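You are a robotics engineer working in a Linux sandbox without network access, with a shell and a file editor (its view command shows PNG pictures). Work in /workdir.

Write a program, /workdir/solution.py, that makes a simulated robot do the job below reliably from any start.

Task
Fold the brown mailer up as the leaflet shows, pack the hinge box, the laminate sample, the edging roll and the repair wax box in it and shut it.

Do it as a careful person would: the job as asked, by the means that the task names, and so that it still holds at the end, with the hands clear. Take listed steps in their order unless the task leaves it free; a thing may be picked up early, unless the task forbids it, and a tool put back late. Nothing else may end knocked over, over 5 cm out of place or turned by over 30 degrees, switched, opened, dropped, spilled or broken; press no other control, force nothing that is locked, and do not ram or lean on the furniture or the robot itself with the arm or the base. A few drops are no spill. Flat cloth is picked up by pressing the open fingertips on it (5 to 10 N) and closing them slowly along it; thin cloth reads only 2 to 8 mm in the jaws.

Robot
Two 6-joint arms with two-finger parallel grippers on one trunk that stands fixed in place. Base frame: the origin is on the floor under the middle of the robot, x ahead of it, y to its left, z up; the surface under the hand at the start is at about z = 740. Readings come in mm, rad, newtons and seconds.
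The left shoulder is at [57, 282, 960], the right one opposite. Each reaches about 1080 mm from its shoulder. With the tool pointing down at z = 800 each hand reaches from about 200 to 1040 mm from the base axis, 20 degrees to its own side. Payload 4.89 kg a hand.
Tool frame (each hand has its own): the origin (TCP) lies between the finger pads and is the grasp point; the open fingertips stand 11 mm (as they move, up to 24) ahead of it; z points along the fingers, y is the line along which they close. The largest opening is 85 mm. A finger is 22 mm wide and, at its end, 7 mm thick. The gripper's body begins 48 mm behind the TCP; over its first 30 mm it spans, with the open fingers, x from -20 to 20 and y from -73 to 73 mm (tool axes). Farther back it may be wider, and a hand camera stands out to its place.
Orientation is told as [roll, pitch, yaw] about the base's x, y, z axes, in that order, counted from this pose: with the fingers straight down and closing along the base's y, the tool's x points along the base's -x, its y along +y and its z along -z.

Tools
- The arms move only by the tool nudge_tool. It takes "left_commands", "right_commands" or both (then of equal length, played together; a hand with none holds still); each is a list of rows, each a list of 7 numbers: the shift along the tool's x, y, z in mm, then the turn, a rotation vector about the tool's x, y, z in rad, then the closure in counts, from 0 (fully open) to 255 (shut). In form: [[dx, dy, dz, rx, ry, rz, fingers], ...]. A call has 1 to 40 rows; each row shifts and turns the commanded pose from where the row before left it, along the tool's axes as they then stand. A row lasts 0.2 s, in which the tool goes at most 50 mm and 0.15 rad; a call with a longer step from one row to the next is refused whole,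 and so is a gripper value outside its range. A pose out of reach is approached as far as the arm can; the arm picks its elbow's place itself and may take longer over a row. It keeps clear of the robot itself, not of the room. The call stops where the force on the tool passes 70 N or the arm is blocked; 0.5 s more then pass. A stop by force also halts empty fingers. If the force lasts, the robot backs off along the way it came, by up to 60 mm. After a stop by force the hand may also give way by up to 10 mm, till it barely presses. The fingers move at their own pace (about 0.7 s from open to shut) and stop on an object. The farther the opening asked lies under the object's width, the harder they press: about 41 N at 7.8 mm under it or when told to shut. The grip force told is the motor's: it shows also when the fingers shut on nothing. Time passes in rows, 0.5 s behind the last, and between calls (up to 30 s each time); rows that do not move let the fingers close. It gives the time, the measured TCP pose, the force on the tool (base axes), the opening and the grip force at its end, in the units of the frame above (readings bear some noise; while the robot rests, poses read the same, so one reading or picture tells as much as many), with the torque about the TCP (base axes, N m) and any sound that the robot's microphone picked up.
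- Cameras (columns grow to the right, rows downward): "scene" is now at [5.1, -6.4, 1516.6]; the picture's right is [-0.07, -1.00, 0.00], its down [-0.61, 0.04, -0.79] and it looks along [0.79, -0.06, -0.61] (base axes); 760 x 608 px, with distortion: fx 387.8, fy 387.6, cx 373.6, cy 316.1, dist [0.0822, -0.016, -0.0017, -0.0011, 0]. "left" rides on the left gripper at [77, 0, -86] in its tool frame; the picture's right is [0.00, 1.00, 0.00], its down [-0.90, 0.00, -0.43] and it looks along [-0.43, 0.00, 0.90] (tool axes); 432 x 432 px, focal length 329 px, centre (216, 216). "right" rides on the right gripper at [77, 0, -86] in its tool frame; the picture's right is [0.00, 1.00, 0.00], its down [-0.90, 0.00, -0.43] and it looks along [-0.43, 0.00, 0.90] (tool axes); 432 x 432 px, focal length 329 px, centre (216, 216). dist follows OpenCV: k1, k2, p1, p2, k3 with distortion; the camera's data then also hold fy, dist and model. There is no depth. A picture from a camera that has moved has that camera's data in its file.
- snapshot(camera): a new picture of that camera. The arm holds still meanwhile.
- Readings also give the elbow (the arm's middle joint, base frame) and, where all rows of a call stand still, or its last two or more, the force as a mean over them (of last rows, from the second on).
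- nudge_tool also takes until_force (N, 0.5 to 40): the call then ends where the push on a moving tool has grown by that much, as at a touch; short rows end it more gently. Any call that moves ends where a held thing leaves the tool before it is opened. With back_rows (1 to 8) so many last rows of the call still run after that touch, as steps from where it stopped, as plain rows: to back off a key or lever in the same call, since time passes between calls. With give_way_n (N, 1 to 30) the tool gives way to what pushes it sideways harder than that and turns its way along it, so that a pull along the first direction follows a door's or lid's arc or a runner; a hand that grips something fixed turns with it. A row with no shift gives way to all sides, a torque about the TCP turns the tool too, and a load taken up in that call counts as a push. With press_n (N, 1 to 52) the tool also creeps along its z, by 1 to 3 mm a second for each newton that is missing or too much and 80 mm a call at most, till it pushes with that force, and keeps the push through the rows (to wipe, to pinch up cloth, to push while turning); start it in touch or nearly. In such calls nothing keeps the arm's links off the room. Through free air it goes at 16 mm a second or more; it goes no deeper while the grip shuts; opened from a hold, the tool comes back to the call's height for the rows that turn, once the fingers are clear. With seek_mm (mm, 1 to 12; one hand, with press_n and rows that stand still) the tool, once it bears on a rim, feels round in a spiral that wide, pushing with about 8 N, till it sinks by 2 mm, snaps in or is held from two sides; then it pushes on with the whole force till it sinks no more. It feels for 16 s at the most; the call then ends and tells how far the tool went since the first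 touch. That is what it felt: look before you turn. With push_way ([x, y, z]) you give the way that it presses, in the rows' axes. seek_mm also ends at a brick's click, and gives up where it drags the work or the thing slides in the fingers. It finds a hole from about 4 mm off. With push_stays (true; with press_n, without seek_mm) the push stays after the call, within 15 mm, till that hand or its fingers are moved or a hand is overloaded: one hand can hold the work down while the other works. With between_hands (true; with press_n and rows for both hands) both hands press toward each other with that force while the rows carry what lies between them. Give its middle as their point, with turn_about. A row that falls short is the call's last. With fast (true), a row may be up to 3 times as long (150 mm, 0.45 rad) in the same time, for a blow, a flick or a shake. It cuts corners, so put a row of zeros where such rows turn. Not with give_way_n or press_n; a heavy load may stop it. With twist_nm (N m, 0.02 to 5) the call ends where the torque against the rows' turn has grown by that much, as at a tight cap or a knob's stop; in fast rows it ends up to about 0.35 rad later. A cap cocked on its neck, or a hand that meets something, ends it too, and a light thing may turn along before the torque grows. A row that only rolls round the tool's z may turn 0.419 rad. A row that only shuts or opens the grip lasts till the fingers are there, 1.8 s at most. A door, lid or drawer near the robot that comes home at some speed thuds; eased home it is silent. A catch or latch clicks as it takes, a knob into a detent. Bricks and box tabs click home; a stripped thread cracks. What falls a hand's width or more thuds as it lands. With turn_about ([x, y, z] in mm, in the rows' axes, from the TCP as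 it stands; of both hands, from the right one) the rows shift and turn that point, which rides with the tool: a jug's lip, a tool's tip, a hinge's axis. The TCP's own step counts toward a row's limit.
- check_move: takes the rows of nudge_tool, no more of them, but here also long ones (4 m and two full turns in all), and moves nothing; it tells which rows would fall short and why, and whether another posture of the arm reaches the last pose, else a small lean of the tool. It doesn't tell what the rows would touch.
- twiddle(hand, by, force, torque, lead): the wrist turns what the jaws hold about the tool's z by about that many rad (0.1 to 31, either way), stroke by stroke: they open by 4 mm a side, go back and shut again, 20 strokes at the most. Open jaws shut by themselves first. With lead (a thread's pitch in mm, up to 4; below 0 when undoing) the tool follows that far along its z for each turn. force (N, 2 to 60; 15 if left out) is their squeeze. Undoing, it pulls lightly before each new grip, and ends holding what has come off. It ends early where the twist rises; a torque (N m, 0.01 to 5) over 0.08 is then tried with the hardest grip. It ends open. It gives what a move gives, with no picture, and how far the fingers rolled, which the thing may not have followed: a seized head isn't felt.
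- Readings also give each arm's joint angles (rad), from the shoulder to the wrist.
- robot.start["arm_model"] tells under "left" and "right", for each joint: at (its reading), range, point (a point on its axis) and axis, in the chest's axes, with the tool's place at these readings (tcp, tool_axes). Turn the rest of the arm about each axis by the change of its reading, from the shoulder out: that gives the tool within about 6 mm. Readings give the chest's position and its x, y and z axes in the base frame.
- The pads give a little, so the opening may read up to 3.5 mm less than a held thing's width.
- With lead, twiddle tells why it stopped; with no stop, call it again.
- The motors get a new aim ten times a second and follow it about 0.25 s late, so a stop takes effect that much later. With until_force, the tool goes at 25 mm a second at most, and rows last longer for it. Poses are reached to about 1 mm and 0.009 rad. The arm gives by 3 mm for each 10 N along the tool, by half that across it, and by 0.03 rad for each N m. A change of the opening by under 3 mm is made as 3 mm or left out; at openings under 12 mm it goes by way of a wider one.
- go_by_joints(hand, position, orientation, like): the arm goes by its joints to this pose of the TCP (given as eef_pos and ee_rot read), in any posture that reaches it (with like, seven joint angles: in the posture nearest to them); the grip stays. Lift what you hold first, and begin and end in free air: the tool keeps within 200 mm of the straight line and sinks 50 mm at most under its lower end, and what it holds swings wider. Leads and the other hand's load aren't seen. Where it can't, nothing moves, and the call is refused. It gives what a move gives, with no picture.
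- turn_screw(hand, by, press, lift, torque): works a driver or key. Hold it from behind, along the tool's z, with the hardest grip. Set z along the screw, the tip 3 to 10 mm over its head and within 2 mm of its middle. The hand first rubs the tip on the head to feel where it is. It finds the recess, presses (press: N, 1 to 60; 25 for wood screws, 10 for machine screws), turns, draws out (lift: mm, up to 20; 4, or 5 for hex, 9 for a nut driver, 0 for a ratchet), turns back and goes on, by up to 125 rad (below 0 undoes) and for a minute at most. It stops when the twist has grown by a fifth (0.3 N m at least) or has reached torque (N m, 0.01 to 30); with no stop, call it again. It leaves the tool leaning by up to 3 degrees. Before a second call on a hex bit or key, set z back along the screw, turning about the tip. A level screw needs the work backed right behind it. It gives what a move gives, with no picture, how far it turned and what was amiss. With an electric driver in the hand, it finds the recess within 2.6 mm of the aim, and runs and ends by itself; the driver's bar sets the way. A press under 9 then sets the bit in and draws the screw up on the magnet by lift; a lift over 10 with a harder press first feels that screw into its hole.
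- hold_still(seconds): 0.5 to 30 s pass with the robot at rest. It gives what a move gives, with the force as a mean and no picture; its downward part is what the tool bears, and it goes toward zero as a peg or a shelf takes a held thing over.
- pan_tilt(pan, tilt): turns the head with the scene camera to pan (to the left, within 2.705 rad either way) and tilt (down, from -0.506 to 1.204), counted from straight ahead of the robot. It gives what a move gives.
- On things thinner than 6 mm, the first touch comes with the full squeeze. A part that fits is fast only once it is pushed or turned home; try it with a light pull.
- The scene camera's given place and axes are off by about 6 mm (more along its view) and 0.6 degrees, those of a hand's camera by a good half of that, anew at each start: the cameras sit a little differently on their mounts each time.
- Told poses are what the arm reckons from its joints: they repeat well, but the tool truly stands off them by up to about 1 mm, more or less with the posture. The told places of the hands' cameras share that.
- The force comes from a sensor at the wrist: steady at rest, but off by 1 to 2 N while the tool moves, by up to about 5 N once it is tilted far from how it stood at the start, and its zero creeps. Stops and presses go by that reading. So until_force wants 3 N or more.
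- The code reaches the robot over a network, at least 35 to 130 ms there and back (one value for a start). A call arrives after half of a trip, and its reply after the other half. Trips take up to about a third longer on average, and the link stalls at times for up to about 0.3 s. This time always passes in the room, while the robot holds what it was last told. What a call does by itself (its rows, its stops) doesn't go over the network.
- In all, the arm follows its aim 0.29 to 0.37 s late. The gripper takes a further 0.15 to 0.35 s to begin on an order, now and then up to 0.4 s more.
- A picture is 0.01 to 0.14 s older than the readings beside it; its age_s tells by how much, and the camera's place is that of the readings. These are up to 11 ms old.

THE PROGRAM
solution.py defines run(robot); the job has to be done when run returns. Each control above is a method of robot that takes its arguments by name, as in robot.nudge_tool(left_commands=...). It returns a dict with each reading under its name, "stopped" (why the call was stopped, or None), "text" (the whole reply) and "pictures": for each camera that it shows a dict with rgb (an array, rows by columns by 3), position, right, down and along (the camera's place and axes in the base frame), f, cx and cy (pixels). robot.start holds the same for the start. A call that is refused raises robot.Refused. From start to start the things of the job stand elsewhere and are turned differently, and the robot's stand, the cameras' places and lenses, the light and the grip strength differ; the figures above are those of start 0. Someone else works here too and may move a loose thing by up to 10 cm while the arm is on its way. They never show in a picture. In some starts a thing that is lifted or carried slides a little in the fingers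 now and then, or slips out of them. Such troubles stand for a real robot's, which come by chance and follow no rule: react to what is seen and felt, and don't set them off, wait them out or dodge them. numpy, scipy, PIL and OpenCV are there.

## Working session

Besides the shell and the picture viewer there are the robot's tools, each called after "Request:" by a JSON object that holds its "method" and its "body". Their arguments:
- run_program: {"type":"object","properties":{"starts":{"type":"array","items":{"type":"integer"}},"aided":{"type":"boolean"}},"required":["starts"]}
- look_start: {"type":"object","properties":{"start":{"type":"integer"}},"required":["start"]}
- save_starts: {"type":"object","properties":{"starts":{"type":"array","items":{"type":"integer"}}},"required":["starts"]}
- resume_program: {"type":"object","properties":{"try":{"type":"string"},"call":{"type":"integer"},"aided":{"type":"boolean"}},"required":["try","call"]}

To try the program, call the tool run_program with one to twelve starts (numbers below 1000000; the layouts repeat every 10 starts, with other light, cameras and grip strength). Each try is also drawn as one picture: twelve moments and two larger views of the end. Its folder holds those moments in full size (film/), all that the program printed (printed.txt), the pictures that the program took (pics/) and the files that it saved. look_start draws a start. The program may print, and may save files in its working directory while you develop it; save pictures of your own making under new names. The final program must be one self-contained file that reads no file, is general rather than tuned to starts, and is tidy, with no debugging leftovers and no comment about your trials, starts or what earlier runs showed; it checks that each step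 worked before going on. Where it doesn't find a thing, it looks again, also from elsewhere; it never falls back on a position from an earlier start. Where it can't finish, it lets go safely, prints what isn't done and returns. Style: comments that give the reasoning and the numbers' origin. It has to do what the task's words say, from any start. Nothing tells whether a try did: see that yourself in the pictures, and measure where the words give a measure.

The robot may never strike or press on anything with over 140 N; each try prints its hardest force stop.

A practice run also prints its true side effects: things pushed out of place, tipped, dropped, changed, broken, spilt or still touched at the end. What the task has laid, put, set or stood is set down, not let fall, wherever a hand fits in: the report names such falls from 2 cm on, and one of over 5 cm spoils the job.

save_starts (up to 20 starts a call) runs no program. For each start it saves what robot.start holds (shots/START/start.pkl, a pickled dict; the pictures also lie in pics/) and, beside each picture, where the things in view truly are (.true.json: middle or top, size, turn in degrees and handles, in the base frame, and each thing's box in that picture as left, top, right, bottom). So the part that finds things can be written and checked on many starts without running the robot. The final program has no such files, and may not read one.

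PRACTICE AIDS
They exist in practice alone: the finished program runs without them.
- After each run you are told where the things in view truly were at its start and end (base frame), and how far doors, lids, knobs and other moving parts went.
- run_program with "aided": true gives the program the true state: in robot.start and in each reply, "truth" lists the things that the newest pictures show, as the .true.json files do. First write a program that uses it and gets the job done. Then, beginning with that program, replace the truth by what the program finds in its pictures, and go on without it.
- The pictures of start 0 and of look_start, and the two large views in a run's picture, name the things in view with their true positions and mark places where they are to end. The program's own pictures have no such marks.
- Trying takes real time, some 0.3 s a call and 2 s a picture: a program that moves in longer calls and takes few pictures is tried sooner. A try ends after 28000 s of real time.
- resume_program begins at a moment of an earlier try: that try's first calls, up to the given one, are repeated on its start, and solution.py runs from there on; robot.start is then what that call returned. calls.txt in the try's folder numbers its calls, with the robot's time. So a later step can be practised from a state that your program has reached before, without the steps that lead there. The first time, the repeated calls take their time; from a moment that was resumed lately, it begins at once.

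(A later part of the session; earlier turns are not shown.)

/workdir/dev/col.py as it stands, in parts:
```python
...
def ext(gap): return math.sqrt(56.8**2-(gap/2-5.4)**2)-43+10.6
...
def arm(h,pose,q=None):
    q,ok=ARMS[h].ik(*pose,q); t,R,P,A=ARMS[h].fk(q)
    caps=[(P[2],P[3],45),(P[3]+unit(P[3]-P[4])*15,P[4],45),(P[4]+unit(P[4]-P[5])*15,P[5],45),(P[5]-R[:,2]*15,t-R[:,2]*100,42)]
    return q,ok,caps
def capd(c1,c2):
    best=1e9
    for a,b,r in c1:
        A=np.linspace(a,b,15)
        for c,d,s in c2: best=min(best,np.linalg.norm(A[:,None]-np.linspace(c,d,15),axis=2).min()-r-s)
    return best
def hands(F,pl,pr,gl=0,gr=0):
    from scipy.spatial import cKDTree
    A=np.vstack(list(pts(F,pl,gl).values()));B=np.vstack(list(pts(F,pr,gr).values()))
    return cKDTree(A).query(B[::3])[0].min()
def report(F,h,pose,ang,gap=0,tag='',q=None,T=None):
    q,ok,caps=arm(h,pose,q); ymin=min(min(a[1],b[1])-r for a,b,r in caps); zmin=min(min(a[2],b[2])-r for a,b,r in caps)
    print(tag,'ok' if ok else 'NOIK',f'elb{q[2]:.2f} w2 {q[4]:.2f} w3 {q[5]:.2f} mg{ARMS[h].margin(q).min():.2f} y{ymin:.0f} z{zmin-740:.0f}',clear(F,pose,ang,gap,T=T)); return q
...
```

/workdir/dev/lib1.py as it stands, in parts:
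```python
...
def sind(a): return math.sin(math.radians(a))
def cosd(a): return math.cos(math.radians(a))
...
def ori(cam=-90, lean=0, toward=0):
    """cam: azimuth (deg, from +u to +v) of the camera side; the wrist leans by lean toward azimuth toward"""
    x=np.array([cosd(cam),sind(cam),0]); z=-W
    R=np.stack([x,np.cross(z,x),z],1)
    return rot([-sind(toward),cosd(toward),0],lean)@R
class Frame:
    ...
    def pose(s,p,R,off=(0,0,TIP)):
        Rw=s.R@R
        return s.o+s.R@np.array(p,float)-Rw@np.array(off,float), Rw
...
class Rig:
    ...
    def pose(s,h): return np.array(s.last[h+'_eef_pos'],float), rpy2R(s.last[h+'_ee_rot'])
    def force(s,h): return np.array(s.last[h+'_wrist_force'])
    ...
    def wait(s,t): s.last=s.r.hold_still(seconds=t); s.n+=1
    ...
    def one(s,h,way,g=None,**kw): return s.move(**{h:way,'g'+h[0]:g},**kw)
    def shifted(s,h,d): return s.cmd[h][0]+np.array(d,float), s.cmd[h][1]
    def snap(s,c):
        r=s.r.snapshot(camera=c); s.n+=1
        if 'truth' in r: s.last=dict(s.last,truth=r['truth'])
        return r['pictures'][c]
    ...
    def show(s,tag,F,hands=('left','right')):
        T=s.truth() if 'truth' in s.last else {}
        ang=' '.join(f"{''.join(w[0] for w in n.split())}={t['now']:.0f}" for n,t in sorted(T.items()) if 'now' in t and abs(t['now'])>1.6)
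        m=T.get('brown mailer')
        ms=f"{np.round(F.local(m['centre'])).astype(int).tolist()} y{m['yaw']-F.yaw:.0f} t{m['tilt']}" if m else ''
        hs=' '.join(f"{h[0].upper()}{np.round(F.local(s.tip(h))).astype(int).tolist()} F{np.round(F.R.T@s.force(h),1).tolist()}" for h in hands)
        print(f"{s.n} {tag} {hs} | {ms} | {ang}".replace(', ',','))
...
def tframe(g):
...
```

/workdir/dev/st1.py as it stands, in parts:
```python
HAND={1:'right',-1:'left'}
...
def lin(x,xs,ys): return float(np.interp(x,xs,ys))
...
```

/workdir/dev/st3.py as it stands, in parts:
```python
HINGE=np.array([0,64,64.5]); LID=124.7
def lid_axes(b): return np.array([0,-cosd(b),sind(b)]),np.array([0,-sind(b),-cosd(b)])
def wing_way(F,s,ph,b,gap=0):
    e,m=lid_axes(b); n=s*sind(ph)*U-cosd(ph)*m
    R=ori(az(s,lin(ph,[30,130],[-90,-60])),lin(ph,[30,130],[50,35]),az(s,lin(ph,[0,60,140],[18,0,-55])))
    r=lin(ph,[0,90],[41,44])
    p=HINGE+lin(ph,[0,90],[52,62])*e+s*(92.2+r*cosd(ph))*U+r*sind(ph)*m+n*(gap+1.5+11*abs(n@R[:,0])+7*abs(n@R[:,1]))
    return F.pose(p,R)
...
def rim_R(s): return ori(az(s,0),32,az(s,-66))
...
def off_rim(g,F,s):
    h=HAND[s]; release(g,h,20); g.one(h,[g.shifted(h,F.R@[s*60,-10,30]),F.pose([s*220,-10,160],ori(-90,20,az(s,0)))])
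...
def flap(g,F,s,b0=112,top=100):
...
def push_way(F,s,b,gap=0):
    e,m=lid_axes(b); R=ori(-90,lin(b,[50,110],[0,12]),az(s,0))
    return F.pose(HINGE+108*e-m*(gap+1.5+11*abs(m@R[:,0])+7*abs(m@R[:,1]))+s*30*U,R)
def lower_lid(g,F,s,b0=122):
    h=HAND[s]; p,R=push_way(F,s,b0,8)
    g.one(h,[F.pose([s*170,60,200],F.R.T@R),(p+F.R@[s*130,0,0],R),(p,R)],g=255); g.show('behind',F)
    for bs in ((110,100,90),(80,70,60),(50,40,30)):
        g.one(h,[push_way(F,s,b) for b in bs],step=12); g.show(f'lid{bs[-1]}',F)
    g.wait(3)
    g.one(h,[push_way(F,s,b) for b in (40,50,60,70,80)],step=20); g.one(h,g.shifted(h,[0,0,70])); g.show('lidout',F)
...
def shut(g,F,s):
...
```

```bash
cd /workdir && cat > dev/p <<'E'
#!/bin/sh
# tail of the newest run's print, shortened
f=$(ls -d /workdir/runs/*/ | tail -1)printed.txt
sed -e 's/ liw=100//;s/ lwt=79//;s/ low=90//;s/ row=90//;s/ rwt=83//;s/ riw=96//;s/ rfe=90//;s/ rbe=90//;s/ lfe=90//;s/ lbe=90//;s/ fw=91//' $f | cut -c1-${2:-200} | head -${1:-100}
E
chmod +x dev/p; dev/p
```

```text
[657.8   4.  740. ] -88.7
150 look  | [0,0,1] y-0 t0 | bw=89 l=-26 riw=97
[703.    4.1 740. ] -89.0
158 look  | [0,0,1] y-0 t0 | bw=89 l=-26 rlw=-3
161 rim L[-221,-57,161] F[0.2,0.3,-0.7] R[106,-13,66] F[-0.5,-0.1,11.9] | [0,0,1] y-0 t0 | bw=89 l=-26 rlw=-3
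[703.    4.1 740. ] -89.0
162 look  | [0,0,1] y-0 t0 | bw=89 l=-26 rlw=-3
grip hinge box 44.4 26.7 [ 0.   0.  -0.2]
TEXT 171 ['heard: thud', 'stopped in row 6 (left hand): the held thing left the tool; the commanded pose is now the measured one']
SLIP left 39.2 0.0 [749.6 361.1 887.4]
grip hinge box 44.4 24.0 [0.6 0.5 0.9]
lifted 44.4 24.1 [ 0.6  0.3 -2. ]
186 in L[-42,0,27] F[-0.1,0.5,-1.0] R[106,-13,66] F[-0.1,-1.9,2.5] | [0,0,1] y-0 t0 | bw=89 l=-26 rlw=-3
187 down L[-42,0,12] F[-2.7,-4.7,16.6] R[106,-13,67] F[0.2,-0.1,1.8] | [0,0,1] y-0 t0 | bw=89 l=-26 rlw=-3
188 open L[-42,0,12] F[-0.3,0.5,0.4] R[106,-13,66] F[0.2,-1.2,2.1] | [0,0,1] y-0 t0 | bw=89 l=-26 rlw=-3
192 by L[-42,-38,11] F[-0.4,0.8,0.8] R[106,-13,66] F[-0.2,-1.4,2.6] | [0,0,1] y-0 t0 | bw=89 l=-26 rlw=-3
193 shoved L[-42,0,11] F[-0.9,-0.3,-0.6] R[106,-13,66] F[-0.8,-1.5,2.5] | [0,2,1] y-0 t0 | bw=89 l=-26 rlw=-3
{'hinge box': ([-42.0, 36.0, 12.0], 180, 0), 'laminate sample': ([336.0, 88.0, 9.0], 5, 0), 'repair wax box': ([-266.0, 232.0, 8.0], -100, 0)}
grip repair wax box 68.9 22.4 [-0.1  0.   3.3]
lifted 68.9 21.6 [ 0.3  0.8 -0.9]
210 in L[-20,-19,21] F[-0.4,0.5,-0.2] R[106,-13,66] F[-0.3,-2.5,3.0] | [0,2,1] y-0 t0 | bw=89 l=-26 rlw=-3
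211 down L[-20,-20,0] F[-1.3,0.9,3.7] R[106,-13,66] F[-0.4,-2.0,2.6] | [0,2,1] y-0 t0 | bw=89 l=-26 rlw=-3
212 open L[-20,-20,-2] F[-0.3,0.5,-0.1] R[106,-13,66] F[-0.2,-1.9,2.8] | [0,2,1] y-0 t0 | bw=89 l=-26 rlw=-3
216 by L[34,-19,10] F[-0.1,0.7,-0.1] R[106,-13,66] F[-0.3,-2.3,2.6] | [0,2,1] y-0 t0 | bw=89 l=-26 rlw=-3
217 shoved L[-1,-19,10] F[0.5,0.8,-0.8] R[106,-13,66] F[-0.4,-2.3,2.6] | [0,2,1] y-0 t0 | bw=89 l=-26 rlw=-3
{'hinge box': ([-42.0, 36.0, 12.0], 180, 0), 'laminate sample': ([336.0, 88.0, 9.0], 5, 0), 'repair wax box': ([-51.0, -20.0, 11.0], -179, 0)}
[705.    4.4 740. ] -89.5
221 look  | [0,0,1] y0 t0 | bw=89 l=-26 rlw=-3
224 rim L[-106,-13,66] F[-1.0,0.7,9.4] R[107,-14,66] F[-0.0,-1.3,2.4] | [0,0,1] y0 t0 | bw=89 rlw=-3
[705.    4.4 740. ] -89.5
228 look  | [0,0,1] y0 t0 | bw=89 l=-26 rlw=-3
grip laminate sample 38.8 0.0 [-0.1  0.1  0.3]
SLIP right 38.8 0.0 [ 796.6 -330.7  780.3]
grip laminate sample 44.8 27.0 [-0.1 -0.4 -0.3]
lifted 44.8 27.0 [-0.3  0.2 -0.6]
251 in L[-106,-13,66] F[-0.6,-0.5,10.5] R[47,1,25] F[-0.6,0.2,-0.9] | [0,0,1] y0 t0 | bw=89 l=-26
252 down L[-106,-13,66] F[-0.7,0.5,9.8] R[47,0,5] F[-0.9,-1.1,4.3] | [0,0,1] y0 t0 | bw=89 fw=90 l=-26
253 open L[-106,-13,66] F[-0.8,0.3,10.0] R[47,-1,5] F[-0.1,0.4,0.3] | [0,0,1] y0 t0 | bw=89 fw=90 l=-26
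257 by L[-106,-13,66] F[-0.8,-0.2,10.2] R[47,-38,10] F[-0.5,0.3,0.1] | [0,0,1] y0 t0 | bw=89 fw=90 l=-26
258 shoved L[-106,-13,66] F[-0.9,0.1,9.7] R[47,1,10] F[-0.2,-0.6,-0.1] | [0,0,1] y0 t0 | bw=89 fw=90 l=-26
{'hinge box': ([-42.0, 33.0, 12.0], -180, 0), 'laminate sample': ([49.0, 36.0, 12.0], -180, 0), 'repair wax box': ([-51.0, -23.0, 11.0], -179, 0)}
grip edging roll 52.8 21.7 [-0.6 -0.6  0. ]
lifted 52.8 22.5 [-0.2 -0.2 -0.7]
275 in L[-106,-13,66] F[-1.0,0.2,10.3] R[31,-20,24] F[-0.5,0.1,-0.3] | [0,0,1] y0 t0 | bw=89 fw=90 l=-26
276 down L[-106,-14,66] F[-0.8,0.7,9.9] R[31,-20,3] F[0.8,0.3,1.9] | [0,0,1] y0 t0 | bw=89 fw=90 l=-26
277 open L[-106,-14,66] F[-1.1,0.2,10.2] R[31,-20,1] F[-0.0,-0.5,0.2] | [0,0,1] y0 t0 | bw=89 fw=90 l=-26
{'hinge box': ([-42.0, 33.0, 12.0], -180, 0), 'laminate sample': ([49.0, 36.0, 12.0], -180, 0), 'repair wax box': ([-51.0, -23.0, 11.0], -179, 0), 'edging roll': ([30.0, -20.0, 12.0], 131, 0)}
[704.7   4.5 740. ] -89.2
283 look  | [0,0,1] y0 t0 | fw=90 l=-26 rlw=-3
[704.7   4.5 740. ] -89.2
285 look  | [0,0,1] y0 t0 | fw=90 l=-26 rlw=-3
287 behind L[-106,-13,65] F[-1.4,0.3,31.7] R[133,114,90] F[0.3,0.3,-0.5] | [0,0,1] y0 t0 | bw=89 fw=90 rlw=-3
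288 wing30 L[-106,-13,65] F[-2.4,0.4,31.7] R[135,69,118] F[1.0,1.1,-2.5] | [0,0,2] y0 t0 | bw=91 fw=90 rlw=24
289 wing90 L[-106,-13,65] F[-1.7,1.0,31.8] R[101,36,133] F[1.9,0.2,-1.2] | [0,0,2] y0 t0 | fw=90 lwt=80 l=-9 rlw=86
290 wing135 L[-106,-13,65] F[-0.8,0.2,31.9] R[68,50,134] F[1.9,-1.3,-1.2] | [0,0,2] y0 t0 | lwt=80 l=-23 rlw=133
291 wing178 L[-106,-13,65] F[-2.0,0.1,31.9] R[48,78,123] F[1.1,-2.8,-1.0] | [0,0,1] y0 t0 | bw=90 fw=90 lwt=80 l=-32 rlw=163
292 dwelt L[-106,-13,65] F[-2.0,0.2,31.9] R[48,78,124] F[0.5,-2.4,-0.6] | [0,0,1] y0 t0 | bw=89 fw=90 lwt=80 l=-32 rlw=162
294 wingout L[-106,-13,65] F[-2.7,0.5,31.4] R[193,26,165] F[-0.3,-0.4,-1.0] | [0,0,1] y0 t0 | bw=89 fw=90 lwt=80 l=-26 rlw=94
[704.8   4.4 740. ] -89.3
295 look  | [0,0,1] y0 t0 | bw=89 fw=90 lwt=80 l=-26 rlw=94
298 rim L[-106,-13,65] F[-1.4,1.9,30.4] R[106,-13,65] F[1.8,-2.7,35.4] | [0,0,1] y0 t0 | bw=89 fw=90 lwt=80 rlw=94
[704.8   4.4 740. ] -89.3
302 look  | [0,0,1] y0 t0 | bw=89 fw=90 lwt=80 l=-26 rlw=94
304 behind L[-132,114,91] F[-0.3,1.4,-1.3] R[106,-13,65] F[1.0,-4.5,36.8] | [0,0,1] y0 t0 | bw=89 fw=90 lwt=80 rlw=94
305 wing30 L[-135,69,120] F[-0.9,3.1,-2.1] R[106,-13,65] F[1.7,-3.8,36.9] | [0,0,1] y0 t0 | fw=90 llw=12 lwt=80 l=-5 rlw=94
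306 wing90 L[-101,37,135] F[-1.8,2.8,-0.1] R[106,-13,65] F[1.6,-3.7,36.7] | [0,0,1] y0 t0 | fw=90 llw=2 lwt=80 l=28 rlw=94
307 wing135 L[-74,47,148] F[-26.1,-8.4,19.6] R[113,-11,65] F[19.4,-0.2,34.6] | [3,9,14] y-4 t7 | liw=97 lwt=82 l=37 riw=90 rlw=94 rwt=90
308 wing178 L[-62,76,150] F[-42.6,-10.3,39.8] R[115,-10,65] F[25.0,4.3,32.5] | [9,28,19] y-13 t10 | fw=90 liw=91 llw=4 lwt=89 l=45 riw=87 rlw=95 rwt=93
309 dwelt L[-60,78,148] F[-38.2,-1.3,34.8] R[116,-10,64] F[30.0,0.5,32.7] | [10,28,19] y-14 t10 | fw=90 liw=91 llw=14 lwt=88 l=51 riw=87 rlw=99 rwt=93
311 wingout L[-193,25,167] F[0.5,1.0,-2.1] R[104,-10,65] F[-3.6,6.4,34.4] | [2,16,3] y-8 t1 | bw=91 fw=90 llw=2 lwt=89 l=25 riw=87 rlw=94 rwt=93 tf=-4
[721.3   2.7 740. ] -96.8
312 look  | [0,0,2] y-0 t0 | bw=91 fw=90 llw=2 lwt=89 l=25 riw=87 rlw=94 rwt=93 tf=-4
```

```bash
cd /workdir && cat >> dev/st3.py <<'E'
def wfork_way(F,s,b,ph,G,r=24,turn=None):
    e,m=lid_axes(b); a=ph+(8 if ph>0 else 0) if turn is None else turn
    o=s*cosd(a)*U+sind(a)*m; z=-(sind(55)*o+cosd(55)*e); x=cosd(55)*o-sind(55)*e
    return (*F.pose(HINGE+62*e+s*92.2*U+r*(s*cosd(ph)*U+sind(ph)*m),np.stack([x,np.cross(z,x),z],1),(0,0,ext(G))),G)
def wing_fork(g,F,s,b0=112):
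    h=HAND[s]; p,R,G=wfork_way(F,s,b0,0,70)
    g.one(h,[(F.pose([s*230,20,170],ori())[0],R,G),(p-60*R[:,2],R,G)]); g.one(h,(p,R,G),step=15); g.show('astride',F)
    g.one(h,[wfork_way(F,s,b,0,G) for b,G in ((b0,40),(110,20),(108,8))],step=10,rest=3); g.show(f'fork {g.last[h+"_finger_gap"]}',F)
    g.one(h,[wfork_way(F,s,108,a,8) for a in (10,20,35,50,65,80)],step=12); g.show('wfork',F)
    g.one(h,[wfork_way(F,s,110,a,G,turn=a) for a,G in ((65,10),(50,20),(40,36))],step=15)
    p,R=g.cmd[h]; g.one(h,(p-60*R[:,2],R),step=20); g.show('wforkout',F)
def wing_push(g,F,s,top=178):
    h=HAND[s]; p,R=wing_way(F,s,20,118,10)
    g.one(h,[(p+F.R@[s*60,0,30],R,0)]); g.one(h,(p,R),step=20); g.show('behind',F)
    for phs in ((30,45,60,75,90),(105,120,135),(150,165,top)):
        g.one(h,[wing_way(F,s,a,lin(a,[30,80,150],[114,106,112])) for a in phs],step=10); g.show(f'wing{phs[-1]}',F)
    g.wait(4); g.show('dwelt',F)
    g.one(h,[wing_way(F,s,a,112) for a in (160,140,120,100,80,60)],step=20); g.one(h,g.shifted(h,F.R@[s*70,-20,40])); g.show('wingout',F)
E
cat > /tmp/t.py <<'E'
import sys; sys.path.insert(0,'/workdir/dev')
from col import *
for k in (1,2,3): exec(open(f'/workdir/dev/st{k}.py').read())
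F=Frame(705,3,-90)
TRAY=dict(bw=89,fw=91,rbe=90,rfe=90,lbe=90,lfe=90,low=90,row=90,lwt=82,rwt=82,liw=97,riw=97,l=-24)
for s in (1,-1):
  hp=F.pose([-s*107,-14,71],rim_R(-s)); q=None; h=HAND[s]; o=HAND[-s]
  def rep(tag,p,ang={}):
    global q
    G=p[2]
    q=report(F,h,p[:2],dict(TRAY,**ang),G,f'{tag} G{G:.0f} hands {hands(F,hp,p[:2],0,G):.0f} arms {capd(arm(o,hp)[2],arm(h,p[:2],q)[2]):.0f}',q)
  rep('astride',wfork_way(F,s,112,0,70))
  for a in (0,35,80): rep(f'f{a}',wfork_way(F,s,108,a,8),{'l':-18,h[0]+'lw':a})
E
python3 /tmp/t.py
cat > dev/run.py <<'E'
def look(g):
    g.snap('scene'); F=tframe(g); print(F.o.round(1),round(F.yaw,1)); g.show('look',F,()); return F
def run(robot):
    g=Rig(robot,('038_start4',302)); F=look(g)
    wing_fork(g,F,-1); wing_push(g,F,-1); F=look(g); flap(g,F,-1,b0=110); look(g)
E
./mk
```

```text
astride G70 hands 221 arms 308 ok elb1.10 w2 0.63 w3 -1.65 mg1.03 y-507 z142 
f0 G8 hands 231 arms 311 ok elb1.17 w2 0.63 w3 -1.67 mg1.07 y-513 z149 pad-rlw:-0 fin-rlw:3 link-rlw:2
f35 G8 hands 205 arms 254 ok elb1.70 w2 0.94 w3 -0.52 mg1.16 y-458 z175 pad-rlw:-1 fin-rlw:1 link-rlw:-1
f80 G8 hands 124 arms 163 ok elb1.70 w2 1.73 w3 0.23 mg1.16 y-379 z188 pad-rlw:-1 fin-rlw:3 link-rlw:0
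astride G70 hands 219 arms 308 ok elb1.10 w2 0.63 w3 -1.66 mg1.03 y172 z142 
f0 G8 hands 231 arms 311 ok elb1.17 w2 0.63 w3 -1.68 mg1.07 y179 z149 pad-llw:-0 fin-llw:3 link-llw:2
f35 G8 hands 205 arms 254 ok elb1.71 w2 0.94 w3 -0.53 mg1.15 y147 z175 pad-llw:-1 fin-llw:1 link-llw:-1
f80 G8 hands 124 arms 163 ok elb1.71 w2 1.73 w3 0.23 mg1.15 y59 z188 pad-llw:-1 fin-llw:3 link-llw:0
```

Request:
{"method": "resume_program", "body": {"try": "038_start4", "call": 302, "aided": true}}

```text
start 4: the program ran to its end; ended at 584 s after 28 calls; force stops 0; side effects: spares mailer right side is still touched; spares mailer right roll is still touched; spares hinges was dropped, not set down; hinge box was let fall 11 cm into its place; picture: runs/039_start4/film.png
truly, at the start (base frame, mm): brown mailer middle [745.0, 28.0, 741.0], turned -101.0 degrees; hinge box middle [750.0, 361.0, 749.0], turned -165.0 degrees; brown mailer inside top [749.0, 28.0, 743.0], turned -101.0 degrees; laminate sample middle [797.0, -330.0, 749.0], turned -84.0 degrees; edging roll middle [701.0, -380.0, 749.0], turned 41.0 degrees; repair wax box middle [930.0, 274.0, 748.0], turned 171.0 degrees; brown mailer left front ear middle [678.0, 173.0, 741.0], turned to -0.0 degrees (shut 90.0, open 0.0); brown mailer left wall top middle [778.0, 195.0, 741.0], turned to 0.0 degrees (shut 90.0, open 0.0); brown mailer left outer wall middle [771.0, 161.0, 741.0], turned to 0.0 degrees (shut 90.0, open 0.0); brown mailer left inner wall middle [784.0, 229.0, 741.0], turned to 0.0 degrees (shut 90.0, open 0.0); brown mailer front wall middle [652.0, 47.0, 741.0], turned to 0.0 degrees (shut 90.0, open 0.0); brown mailer right inner wall middle [706.0, -172.0, 741.0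], turned to 0.0 degrees (shut 90.0, open 0.0); brown mailer right wall top middle [713.0, -138.0, 741.0], turned to 0.0 degrees (shut 90.0, open 0.0); brown mailer left back ear middle [862.0, 137.0, 741.0], turned to 0.0 degrees (shut 90.0, open 0.0); brown mailer right outer wall middle [719.0, -104.0, 741.0], turned to 0.0 degrees (shut 90.0, open 0.0); brown mailer right back ear middle [813.0, -116.0, 741.0], turned to 0.0 degrees (shut 90.0, open 0.0)
truly, at the end (base frame, mm): brown mailer middle [704.0, 5.0, 742.0], turned -89.0 degrees; hinge box middle [699.0, 302.0, 749.0], turned -166.0 degrees; brown mailer inside top [708.0, 5.0, 743.0], turned -89.0 degrees; laminate sample middle [741.0, -42.0, 752.0], turned 90.0 degrees; edging roll middle [685.0, -25.0, 753.0], turned 42.0 degrees; repair wax box middle [683.0, 56.0, 752.0], turned 92.0 degrees; brown mailer right wall top middle [706.0, -95.0, 805.0], turned to 83.1 degrees (shut 90.0, open 0.0); brown mailer right outer wall middle [706.0, -99.0, 773.0], turned to 89.6 degrees (shut 90.0, open 0.0); brown mailer right inner wall middle [705.0, -92.0, 774.0], turned to 96.2 degrees (shut 90.0, open 0.0); brown mailer tuck flap middle [790.0, 6.0, 945.0], turned to 56.9 degrees (shut 90.0, open 0.0); brown mailer right lid wing middle [768.0, -84.0, 872.0], turned to 96.5 degrees (shut 90.0, open 0.0); brown mailer front wall middle [640.0, 4.0, 773.0], turned to 90.5 degrees (shut 90.0, open 0.0); brown mailer left lid wing middle [765.0, 97.0, 872.0], turned to 92.4 degrees (shut 90.0, open 0.0); brown mailer back wall middle [768.0, 6.0, 773.0], turned to 89.3 degrees (shut 90.0, open 0.0); brown mailer lid middle [788.0, 6.0, 864.0], turned to -17.6 degrees (shut 90.0, open 0.0); brown mailer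 left wall top middle [702.0, 105.0, 805.0], turned to 79.8 degrees (shut 90.0, open 0.0)
truly, parts that move: brown mailer left front ear turns from 90 (shut) to 0 (open) degrees: -0 at the start, -0 to -0 on the way, -0 at the end; brown mailer left wall top turns from 90 (shut) to 0 (open) degrees: 0 at the start, 0 to 79.8 on the way, 79.8 at the end; brown mailer left outer wall turns from 90 (shut) to 0 (open) degrees: 0 at the start, 0 to 90.4 on the way, 89.6 at the end; brown mailer left inner wall turns from 90 (shut) to 0 (open) degrees: 0 at the start, 0 to 100.2 on the way, 99.4 at the end; brown mailer front wall turns from 90 (shut) to 0 (open) degrees: 0 at the start, 0 to 91.1 on the way, 90.5 at the end; brown mailer right inner wall turns from 90 (shut) to 0 (open) degrees: 0 at the start, 0 to 97.3 on the way, 96.2 at the end; brown mailer right wall top turns from 90 (shut) to 0 (open) degrees: 0 at the start, 0 to 83.2 on the way, 83.1 at the end; brown mailer left back ear turns from 90 (shut) to 0 (open) degrees: 0 at the start, 0 to 0 on the way, 0 at the end
2.8,-3.0,49.8] | [0,0,1] y-0 t0 | bw=90 fw=90 llw=39 lwt=80 l=-20 rfe=90 riw=96 rlw=97 row=90 rwt=83
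311 behind L[-140,98,107] F[0.0,1.2,-1.3] R[105,-12,65] F[1.1,-3.3,50.4] | [0,0,1] y-0 t0 | fw=90 liw=99 llw=39 low=90 lwt=80 rfe=90 riw=96 rlw=97 row=90 rwt=83
312 wing90 L[-101,40,135] F[-2.1,1.3,-2.2] R[105,-12,65] F[2.4,-2.3,50.0] | [0,0,2] y-0 t0 | liw=99 llw=87 low=90 lwt=80 l=-14 rfe=90 riw=96 rlw=97 row=90 rwt=83
313 wing135 L[-68,51,135] F[-1.6,-0.3,-1.1] R[105,-12,65] F[1.5,-2.9,50.0] | [0,0,2] y-0 t0 | liw=99 llw=133 lwt=80 l=-22 rfe=90 riw=96 rlw=97 row=90 rwt=83
314 wing178 L[-48,77,126] F[-1.8,-0.9,-1.2] R[105,-12,65] F[1.7,-3.5,50.5] | [0,1,2] y-0 t0 | bw=90 llw=160 lwt=80 l=-32 rfe=90 riw=96 rlw=97 row=90 rwt=83
315 dwelt L[-48,77,125] F[-0.7,-0.5,-0.7] R[105,-12,65] F[2.2,-3.0,50.0] | [0,1,1] y-0 t0 | bw=90 llw=160 lwt=80 l=-32 rfe=90 riw=96 rlw=97 row=90 rwt=83
317 wingout L[-191,37,170] F[0.1,1.0,-1.8] R[105,-12,65] F[2.8,-3.5,50.4] | [-1,1,1] y-0 t0 | bw=90 fw=90 llw=92 lwt=80 l=-27 rfe=90 riw=96 rlw=96 row=90 rwt=83
[703.8   4.6 740. ] -89.0
318 look  | [0,0,1] y0 t0 | bw=90 fw=90 llw=92 lwt=80 l=-27 rfe=90 riw=96 rlw=96 row=90 rwt=83
320 over L[-39,116,190] F[-0.3,0.9,-0.1] R[106,-13,65] F[2.5,-3.4,50.2] | [0,0,1] y0 t0 | bw=90 fw=90 llw=92 l=-27 rfe=90 riw=96 rlw=96 row=90 rwt=83
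321 fork 8.4 L[-38,65,210] F[-0.5,1.7,-0.4] R[106,-13,65] F[2.3,-3.5,50.5] | [0,0,1] y0 t0 | bw=90 fw=90 llw=92 l=-2 rfe=90 riw=96 rlw=96 row=90 rwt=83
322 flap40 L[-39,65,209] F[-1.7,-1.4,2.9] R[106,-13,65] F[2.4,-3.3,50.1] | [0,0,1] y0 t0 | bw=91 fw=90 llw=92 l=-5 rfe=90 riw=96 rlw=96 row=90 rwt=83 tf=35
TEXT 323 ['stopped in row 4 (left hand): the held thing left the tool; the commanded pose is now the measured one']
325 flap70 L[-39,79,199] F[-1.3,-0.4,2.5] R[106,-12,65] F[-0.6,1.4,33.6] | [0,0,1] y0 t0 | bw=90 fw=90 llw=92 l=-14 rfe=90 riw=96 rlw=96 row=90 rwt=83 tf=69
326 flap100 L[-40,95,184] F[-2.2,-0.9,0.8] R[106,-12,65] F[-1.2,0.8,33.8] | [0,0,1] y0 t0 | bw=89 fw=90 llw=92 l=-23 rfe=90 riw=96 rlw=96 row=90 rwt=83 tf=101
328 relax L[-40,98,197] F[-0.4,-0.3,-1.4] R[106,-12,65] F[-0.1,1.2,34.3] | [0,0,2] y0 t0 | bw=89 fw=90 llw=92 l=-18 rfe=90 riw=96 rlw=96 row=90 rwt=83 tf=57
329 flapout L[-40,61,248] F[-0.7,-0.2,-0.9] R[106,-12,65] F[-0.4,1.6,33.9] | [0,0,2] y0 t0 | bw=89 fw=90 llw=92 l=-18 rfe=90 riw=96 rlw=96 row=90 rwt=83 tf=57
[704.    5.1 740. ] -89.0
330 look  | [0,0,2] y-0 t0 | bw=89 fw=90 llw=92 l=-18 rfe=90 riw=96 rlw=96 row=90 rwt=83 tf=57
```

```bash
cd /workdir && dev/p
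```

```text
[703.    4.1 740. ] -89.0
303 look  | [0,0,1] y-0 t0 | bw=89 fw=90 lwt=80 l=-27 rlw=97
305 astride L[-110,86,117] F[-0.5,1.6,-1.9] R[105,-12,65] F[2.2,-3.3,50.0] | [0,0,1] y-0 t0 | fw=90 lwt=80 l=-27 rlw=97
306 fork 8.8 L[-117,84,123] F[-0.2,1.7,-1.9] R[105,-12,65] F[2.4,-3.2,50.4] | [0,0,1] y-0 t0 | fw=90 lwt=80 l=-20 rlw=97
307 wfork L[-97,61,131] F[-2.2,0.2,-1.2] R[105,-12,65] F[1.6,-3.0,50.3] | [0,0,2] y-0 t0 | liw=99 llw=80 lwt=80 l=-18 rlw=97
309 wforkout L[-147,54,169] F[0.3,0.8,-2.4] R[105,-12,65] F[2.8,-3.0,49.8] | [0,0,1] y-0 t0 | bw=90 fw=90 llw=39 lwt=80 l=-20 rlw=97
311 behind L[-140,98,107] F[0.0,1.2,-1.3] R[105,-12,65] F[1.1,-3.3,50.4] | [0,0,1] y-0 t0 | fw=90 liw=99 llw=39 lwt=80 rlw=97
312 wing90 L[-101,40,135] F[-2.1,1.3,-2.2] R[105,-12,65] F[2.4,-2.3,50.0] | [0,0,2] y-0 t0 | liw=99 llw=87 lwt=80 l=-14 rlw=97
313 wing135 L[-68,51,135] F[-1.6,-0.3,-1.1] R[105,-12,65] F[1.5,-2.9,50.0] | [0,0,2] y-0 t0 | liw=99 llw=133 lwt=80 l=-22 rlw=97
314 wing178 L[-48,77,126] F[-1.8,-0.9,-1.2] R[105,-12,65] F[1.7,-3.5,50.5] | [0,1,2] y-0 t0 | bw=90 llw=160 lwt=80 l=-32 rlw=97
315 dwelt L[-48,77,125] F[-0.7,-0.5,-0.7] R[105,-12,65] F[2.2,-3.0,50.0] | [0,1,1] y-0 t0 | bw=90 llw=160 lwt=80 l=-32 rlw=97
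317 wingout L[-191,37,170] F[0.1,1.0,-1.8] R[105,-12,65] F[2.8,-3.5,50.4] | [-1,1,1] y-0 t0 | bw=90 fw=90 llw=92 lwt=80 l=-27 rlw=96
[703.8   4.6 740. ] -89.0
318 look  | [0,0,1] y0 t0 | bw=90 fw=90 llw=92 lwt=80 l=-27 rlw=96
320 over L[-39,116,190] F[-0.3,0.9,-0.1] R[106,-13,65] F[2.5,-3.4,50.2] | [0,0,1] y0 t0 | bw=90 fw=90 llw=92 l=-27 rlw=96
321 fork 8.4 L[-38,65,210] F[-0.5,1.7,-0.4] R[106,-13,65] F[2.3,-3.5,50.5] | [0,0,1] y0 t0 | bw=90 fw=90 llw=92 l=-2 rlw=96
322 flap40 L[-39,65,209] F[-1.7,-1.4,2.9] R[106,-13,65] F[2.4,-3.3,50.1] | [0,0,1] y0 t0 | bw=91 fw=90 llw=92 l=-5 rlw=96 tf=35
TEXT 323 ['stopped in row 4 (left hand): the held thing left the tool; the commanded pose is now the measured one']
325 flap70 L[-39,79,199] F[-1.3,-0.4,2.5] R[106,-12,65] F[-0.6,1.4,33.6] | [0,0,1] y0 t0 | bw=90 fw=90 llw=92 l=-14 rlw=96 tf=69
326 flap100 L[-40,95,184] F[-2.2,-0.9,0.8] R[106,-12,65] F[-1.2,0.8,33.8] | [0,0,1] y0 t0 | bw=89 fw=90 llw=92 l=-23 rlw=96 tf=101
328 relax L[-40,98,197] F[-0.4,-0.3,-1.4] R[106,-12,65] F[-0.1,1.2,34.3] | [0,0,2] y0 t0 | bw=89 fw=90 llw=92 l=-18 rlw=96 tf=57
329 flapout L[-40,61,248] F[-0.7,-0.2,-0.9] R[106,-12,65] F[-0.4,1.6,33.9] | [0,0,2] y0 t0 | bw=89 fw=90 llw=92 l=-18 rlw=96 tf=57
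[704.    5.1 740. ] -89.0
330 look  | [0,0,2] y-0 t0 | bw=89 fw=90 llw=92 l=-18 rlw=96 tf=57
```

```bash
cd /workdir && python3 - <<'E'
s=open('dev/st3.py').read()
s=s.replace("""    for bs in ((110,100,90),(80,70,60),(50,40,30)):
        g.one(h,[push_way(F,s,b) for b in bs],step=12); g.show(f'lid{bs[-1]}',F)
""","""    for bs in ((110,100,90,80),(70,),(60,),(50,),(40,),(30,)):
        g.one(h,[push_way(F,s,b) for b in bs],step=10); g.show(f'lid{bs[-1]}',F)
        assert np.linalg.norm(g.force(h))<8
""").replace("+s*30*U,R)","+s*10*U,R)")
open('dev/st3.py','w').write(s)
E
cat > dev/run.py <<'E'
def look(g):
    g.snap('scene'); F=tframe(g); print(F.o.round(1),round(F.yaw,1)); g.show('look',F,()); return F
def run(robot):
    g=Rig(robot,('039_start4',330)); F=look(g)
    lower_lid(g,F,-1); F=look(g); shut(g,F,-1); F=look(g); g.wait(10); look(g); off_rim(g,F,1); g.wait(20); look(g); g.snap('left')
E
./mk
```

```text
(no output)
```

Request:
{"method": "resume_program", "body": {"try": "039_start4", "call": 330, "aided": true}}

```text
start 4: the program ran to its end; ended at 666 s after 32 calls; force stops 0; side effects: spares hinges was dropped, not set down; hinge box was let fall 11 cm into its place; picture: runs/040_start4/film.png
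truly, at the start (base frame, mm): brown mailer middle [745.0, 28.0, 741.0], turned -101.0 degrees; hinge box middle [750.0, 361.0, 749.0], turned -165.0 degrees; brown mailer inside top [749.0, 28.0, 743.0], turned -101.0 degrees; laminate sample middle [797.0, -330.0, 749.0], turned -84.0 degrees; edging roll middle [701.0, -380.0, 749.0], turned 41.0 degrees; repair wax box middle [930.0, 274.0, 748.0], turned 171.0 degrees; brown mailer left front ear middle [678.0, 173.0, 741.0], turned to -0.0 degrees (shut 90.0, open 0.0); brown mailer left wall top middle [778.0, 195.0, 741.0], turned to 0.0 degrees (shut 90.0, open 0.0); brown mailer left outer wall middle [771.0, 161.0, 741.0], turned to 0.0 degrees (shut 90.0, open 0.0); brown mailer left inner wall middle [784.0, 229.0, 741.0], turned to 0.0 degrees (shut 90.0, open 0.0); brown mailer front wall middle [652.0, 47.0, 741.0], turned to 0.0 degrees (shut 90.0, open 0.0); brown mailer right inner wall middle [706.0, -172.0, 741.0], turned to 0.0 degrees (shut 90.0, open 0.0); brown mailer right wall top middle [713.0, -138.0, 741.0], turned to 0.0 degrees (shut 90.0, open 0.0); brown mailer left back ear middle [862.0, 137.0, 741.0], turned to 0.0 degrees (shut 90.0, open 0.0); brown mailer right outer wall middle [719.0, -104.0, 741.0], turned to 0.0 degrees (shut 90.0, open 0.0); brown mailer right back ear middle [813.0, -116.0, 741.0], turned to 0.0 degrees (shut 90.0, open 0.0)
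truly, at the end (base frame, mm): brown mailer middle [704.0, 5.0, 741.0], turned -89.0 degrees; hinge box middle [699.0, 302.0, 749.0], turned -166.0 degrees; brown mailer lid middle [704.0, 5.0, 802.0], turned to 91.3 degrees (shut 90.0, open 0.0); brown mailer front wall middle [639.0, 4.0, 773.0], turned to 89.3 degrees (shut 90.0, open 0.0); brown mailer tuck flap middle [643.0, 4.0, 772.0], turned to 88.3 degrees (shut 90.0, open 0.0); brown mailer left wall top middle [702.0, 105.0, 805.0], turned to 79.8 degrees (shut 90.0, open 0.0); brown mailer left front ear middle [667.0, 104.0, 772.0], turned to 89.6 degrees (shut 90.0, open 0.0); brown mailer left lid wing middle [703.0, 96.0, 779.0], turned to 92.4 degrees (shut 90.0, open 0.0); brown mailer left inner wall middle [702.0, 101.0, 775.0], turned to 99.5 degrees (shut 90.0, open 0.0); brown mailer left outer wall middle [702.0, 108.0, 773.0], turned to 89.6 degrees (shut 90.0, open 0.0); brown mailer right wall top middle [705.0, -95.0, 805.0], turned to 83.2 degrees (shut 90.0, open 0.0); brown mailer right lid wing middle [705.0, -84.0, 779.0], turned to 96.5 degrees (shut 90.0, open 0.0); brown mailer right front ear middle [669.0, -96.0, 772.0], turned to 89.6 degrees (shut 90.0, open 0.0); brown mailer back wall middle [767.0, 6.0, 773.0], turned to 90.8 degrees (shut 90.0, open 0.0); brown mailer right inner wall middle [705.0, -92.0, 774.0], turned to 96.1 degrees (shut 90.0, open 0.0); brown mailer right outer wall middle [705.0, -99.0, 773.0], turned to 89.6 degrees (shut 90.0, open 0.0)
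truly, parts that move: brown mailer left front ear turns from 90 (shut) to 0 (open) degrees: -0 at the start, -0 to 89.6 on the way, 89.6 at the end; brown mailer left wall top turns from 90 (shut) to 0 (open) degrees: 0 at the start, 0 to 79.8 on the way, 79.8 at the end; brown mailer left outer wall turns from 90 (shut) to 0 (open) degrees: 0 at the start, 0 to 89.6 on the way, 89.6 at the end; brown mailer left inner wall turns from 90 (shut) to 0 (open) degrees: 0 at the start, 0 to 99.5 on the way, 99.5 at the end; brown mailer front wall turns from 90 (shut) to 0 (open) degrees: 0 at the start, 0 to 90.5 on the way, 89.3 at the end; brown mailer right inner wall turns from 90 (shut) to 0 (open) degrees: 0 at the start, 0 to 96.3 on the way, 96.1 at the end; brown mailer right wall top turns from 90 (shut) to 0 (open) degrees: 0 at the start, 0 to 83.2 on the way, 83.2 at the end; brown mailer left back ear turns from 90 (shut) to 0 (open) degrees: 0 at the start, 0 to 0 on the way, 0 at the end
3,65] F[-0.7,2.1,34.2] | [0,0,1] y-0 t0 | bw=91 fw=90 llw=92 lwt=80 l=48 riw=96 rlw=96 row=90 rwt=83 tf=57
338 lid30 L[-10,-26,124] F[0.2,3.0,1.0] R[106,-13,65] F[-0.2,2.0,34.2] | [0,0,1] y-0 t0 | fw=90 liw=99 llw=92 lwt=80 l=58 riw=96 rlw=96 row=90 rwt=83 tf=57
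341 lidout L[-10,57,243] F[-0.2,1.2,-0.5] R[106,-13,65] F[-0.5,2.4,33.7] | [0,0,1] y-0 t0 | bw=91 fw=90 llw=92 lwt=80 l=33 riw=96 rlw=96 row=90 rwt=83 tf=57
[703.9   5.1 740. ] -89.3
342 look  | [0,0,1] y0 t0 | bw=91 fw=90 llw=92 lwt=80 l=33 riw=96 rlw=96 row=90 rwt=83 tf=57
344 onlid L[-25,-25,138] F[-0.3,0.8,1.1] R[106,-12,65] F[-0.2,0.7,34.5] | [0,0,1] y0 t0 | fw=90 liw=99 llw=92 lwt=80 l=38 riw=96 rlw=96 row=90 rwt=83 tf=60
345 vee(42,78) L[-25,-30,122] F[-0.0,-0.5,1.6] R[106,-12,65] F[-0.7,2.1,34.0] | [0,0,1] y0 t0 | fw=90 liw=100 llw=92 lwt=80 l=47 riw=96 rlw=96 row=90 rwt=83 tf=77
346 vee(31,114) L[-25,-31,101] F[-0.6,-3.4,2.2] R[106,-12,65] F[-1.1,2.3,33.9] | [0,0,1] y0 t0 | fw=90 liw=100 llw=92 lwt=80 l=60 riw=96 rlw=96 row=90 rwt=83 tf=111
347 vee(26,116) L[-25,-33,93] F[-1.0,-3.2,1.5] R[106,-12,65] F[-0.8,2.1,34.4] | [0,0,1] y0 t0 | fw=90 liw=100 llw=92 lwt=80 l=65 riw=96 rlw=96 row=90 rwt=83 tf=112
348 vee(20,113) L[-25,-36,83] F[-0.1,-3.2,1.1] R[106,-12,65] F[-0.7,1.7,34.6] | [0,0,1] y0 t0 | fw=90 liw=100 llw=92 lwt=80 l=71 riw=96 rlw=96 row=90 rwt=83 tf=110
349 opened L[-25,-59,74] F[0.0,2.5,2.1] R[106,-12,65] F[-0.4,1.3,34.6] | [0,0,1] y0 t0 | fw=89 liw=100 llw=92 lwt=80 l=70 riw=96 rlw=96 row=90 rwt=83 tf=102
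350 down6 L[-25,-65,59] F[-0.6,-0.2,1.7] R[106,-12,65] F[-0.8,1.7,34.2] | [0,0,1] y0 t0 | fw=89 liw=100 llw=92 lwt=80 l=82 riw=96 rlw=96 row=90 rwt=83 tf=96
351 down-3 L[-24,-65,45] F[-0.4,-0.3,2.8] R[106,-12,65] F[-0.9,1.8,34.7] | [0,0,1] y0 t0 | fw=89 liw=100 llw=92 lwt=80 l=91 riw=96 rlw=96 row=90 rwt=83 tf=88
352 dwelt L[-24,-65,45] F[-0.2,-0.3,2.9] R[106,-12,65] F[-0.4,1.2,34.3] | [0,0,1] y0 t0 | fw=89 liw=100 llw=92 lwt=80 l=91 riw=96 rlw=96 row=90 rwt=83 tf=88
353 up L[-25,-65,104] F[0.0,0.7,-0.4] R[106,-12,65] F[-0.5,1.7,34.1] | [0,0,1] y0 t0 | fw=89 liw=100 llw=92 lwt=80 l=91 riw=96 rlw=96 row=90 rwt=83 tf=88
[703.7   5.  740. ] -89.2
354 look  | [0,0,1] y0 t0 | fw=89 liw=100 llw=92 low=90 lwt=80 l=91 riw=96 rlw=96 row=90 rwt=83
[703.7   5.  740. ] -89.2
356 look  | [0,0,1] y0 t0 | fw=89 liw=100 llw=92 low=90 lwt=80 l=91 riw=96 rlw=96 row=90 rwt=83
[704.    4.9 740. ] -89.0
361 look  | [0,0,1] y-0 t0 | bw=91 fw=89 liw=100 llw=92 low=90 lwt=80 l=91 riw=96 rlw=96 rwt=83
```

```bash
cd /workdir && dev/p
```

```text
[704.    5.1 740. ] -89.0
331 look  | [0,0,2] y-0 t0 | bw=89 fw=90 llw=92 lwt=80 l=-18 rlw=96 tf=57
332 behind L[-11,138,146] F[-0.2,0.6,-0.5] R[106,-13,65] F[-0.8,2.1,34.3] | [0,0,1] y-0 t0 | bw=89 fw=90 llw=92 lwt=80 l=-18 rlw=96 tf=57
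333 lid80 L[-10,57,173] F[-0.7,1.7,0.4] R[106,-13,65] F[-0.7,2.3,33.8] | [0,0,1] y-0 t0 | bw=91 fw=90 llw=92 lwt=80 l=8 rlw=96 tf=57
334 lid70 L[-11,38,170] F[-0.1,2.1,-0.1] R[106,-13,65] F[-0.7,1.9,34.1] | [0,0,2] y-0 t0 | bw=91 fw=90 llw=92 lwt=80 l=18 rlw=96 tf=57
335 lid60 L[-10,20,163] F[-0.4,2.2,-0.1] R[106,-13,65] F[-0.7,2.2,34.0] | [0,0,2] y-0 t0 | bw=91 fw=90 llw=92 lwt=80 l=28 rlw=96 tf=57
336 lid50 L[-10,2,153] F[-0.2,2.5,0.3] R[106,-13,65] F[-0.5,1.5,34.8] | [0,0,1] y-0 t0 | bw=91 fw=90 llw=92 lwt=80 l=38 rlw=96 tf=57
337 lid40 L[-11,-13,140] F[-0.2,2.8,0.9] R[106,-13,65] F[-0.7,2.1,34.2] | [0,0,1] y-0 t0 | bw=91 fw=90 llw=92 lwt=80 l=48 rlw=96 tf=57
338 lid30 L[-10,-26,124] F[0.2,3.0,1.0] R[106,-13,65] F[-0.2,2.0,34.2] | [0,0,1] y-0 t0 | fw=90 liw=99 llw=92 lwt=80 l=58 rlw=96 tf=57
341 lidout L[-10,57,243] F[-0.2,1.2,-0.5] R[106,-13,65] F[-0.5,2.4,33.7] | [0,0,1] y-0 t0 | bw=91 fw=90 llw=92 lwt=80 l=33 rlw=96 tf=57
[703.9   5.1 740. ] -89.3
342 look  | [0,0,1] y0 t0 | bw=91 fw=90 llw=92 lwt=80 l=33 rlw=96 tf=57
344 onlid L[-25,-25,138] F[-0.3,0.8,1.1] R[106,-12,65] F[-0.2,0.7,34.5] | [0,0,1] y0 t0 | fw=90 liw=99 llw=92 lwt=80 l=38 rlw=96 tf=60
345 vee(42,78) L[-25,-30,122] F[-0.0,-0.5,1.6] R[106,-12,65] F[-0.7,2.1,34.0] | [0,0,1] y0 t0 | fw=90 llw=92 lwt=80 l=47 rlw=96 tf=77
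346 vee(31,114) L[-25,-31,101] F[-0.6,-3.4,2.2] R[106,-12,65] F[-1.1,2.3,33.9] | [0,0,1] y0 t0 | fw=90 llw=92 lwt=80 l=60 rlw=96 tf=111
347 vee(26,116) L[-25,-33,93] F[-1.0,-3.2,1.5] R[106,-12,65] F[-0.8,2.1,34.4] | [0,0,1] y0 t0 | fw=90 llw=92 lwt=80 l=65 rlw=96 tf=112
348 vee(20,113) L[-25,-36,83] F[-0.1,-3.2,1.1] R[106,-12,65] F[-0.7,1.7,34.6] | [0,0,1] y0 t0 | fw=90 llw=92 lwt=80 l=71 rlw=96 tf=110
349 opened L[-25,-59,74] F[0.0,2.5,2.1] R[106,-12,65] F[-0.4,1.3,34.6] | [0,0,1] y0 t0 | fw=89 llw=92 lwt=80 l=70 rlw=96 tf=102
350 down6 L[-25,-65,59] F[-0.6,-0.2,1.7] R[106,-12,65] F[-0.8,1.7,34.2] | [0,0,1] y0 t0 | fw=89 llw=92 lwt=80 l=82 rlw=96 tf=96
351 down-3 L[-24,-65,45] F[-0.4,-0.3,2.8] R[106,-12,65] F[-0.9,1.8,34.7] | [0,0,1] y0 t0 | fw=89 llw=92 lwt=80 l=91 rlw=96 tf=88
352 dwelt L[-24,-65,45] F[-0.2,-0.3,2.9] R[106,-12,65] F[-0.4,1.2,34.3] | [0,0,1] y0 t0 | fw=89 llw=92 lwt=80 l=91 rlw=96 tf=88
353 up L[-25,-65,104] F[0.0,0.7,-0.4] R[106,-12,65] F[-0.5,1.7,34.1] | [0,0,1] y0 t0 | fw=89 llw=92 lwt=80 l=91 rlw=96 tf=88
[703.7   5.  740. ] -89.2
354 look  | [0,0,1] y0 t0 | fw=89 llw=92 lwt=80 l=91 rlw=96
[703.7   5.  740. ] -89.2
356 look  | [0,0,1] y0 t0 | fw=89 llw=92 lwt=80 l=91 rlw=96
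[704.    4.9 740. ] -89.0
361 look  | [0,0,1] y-0 t0 | bw=91 fw=89 llw=92 lwt=80 l=91 rlw=96
```

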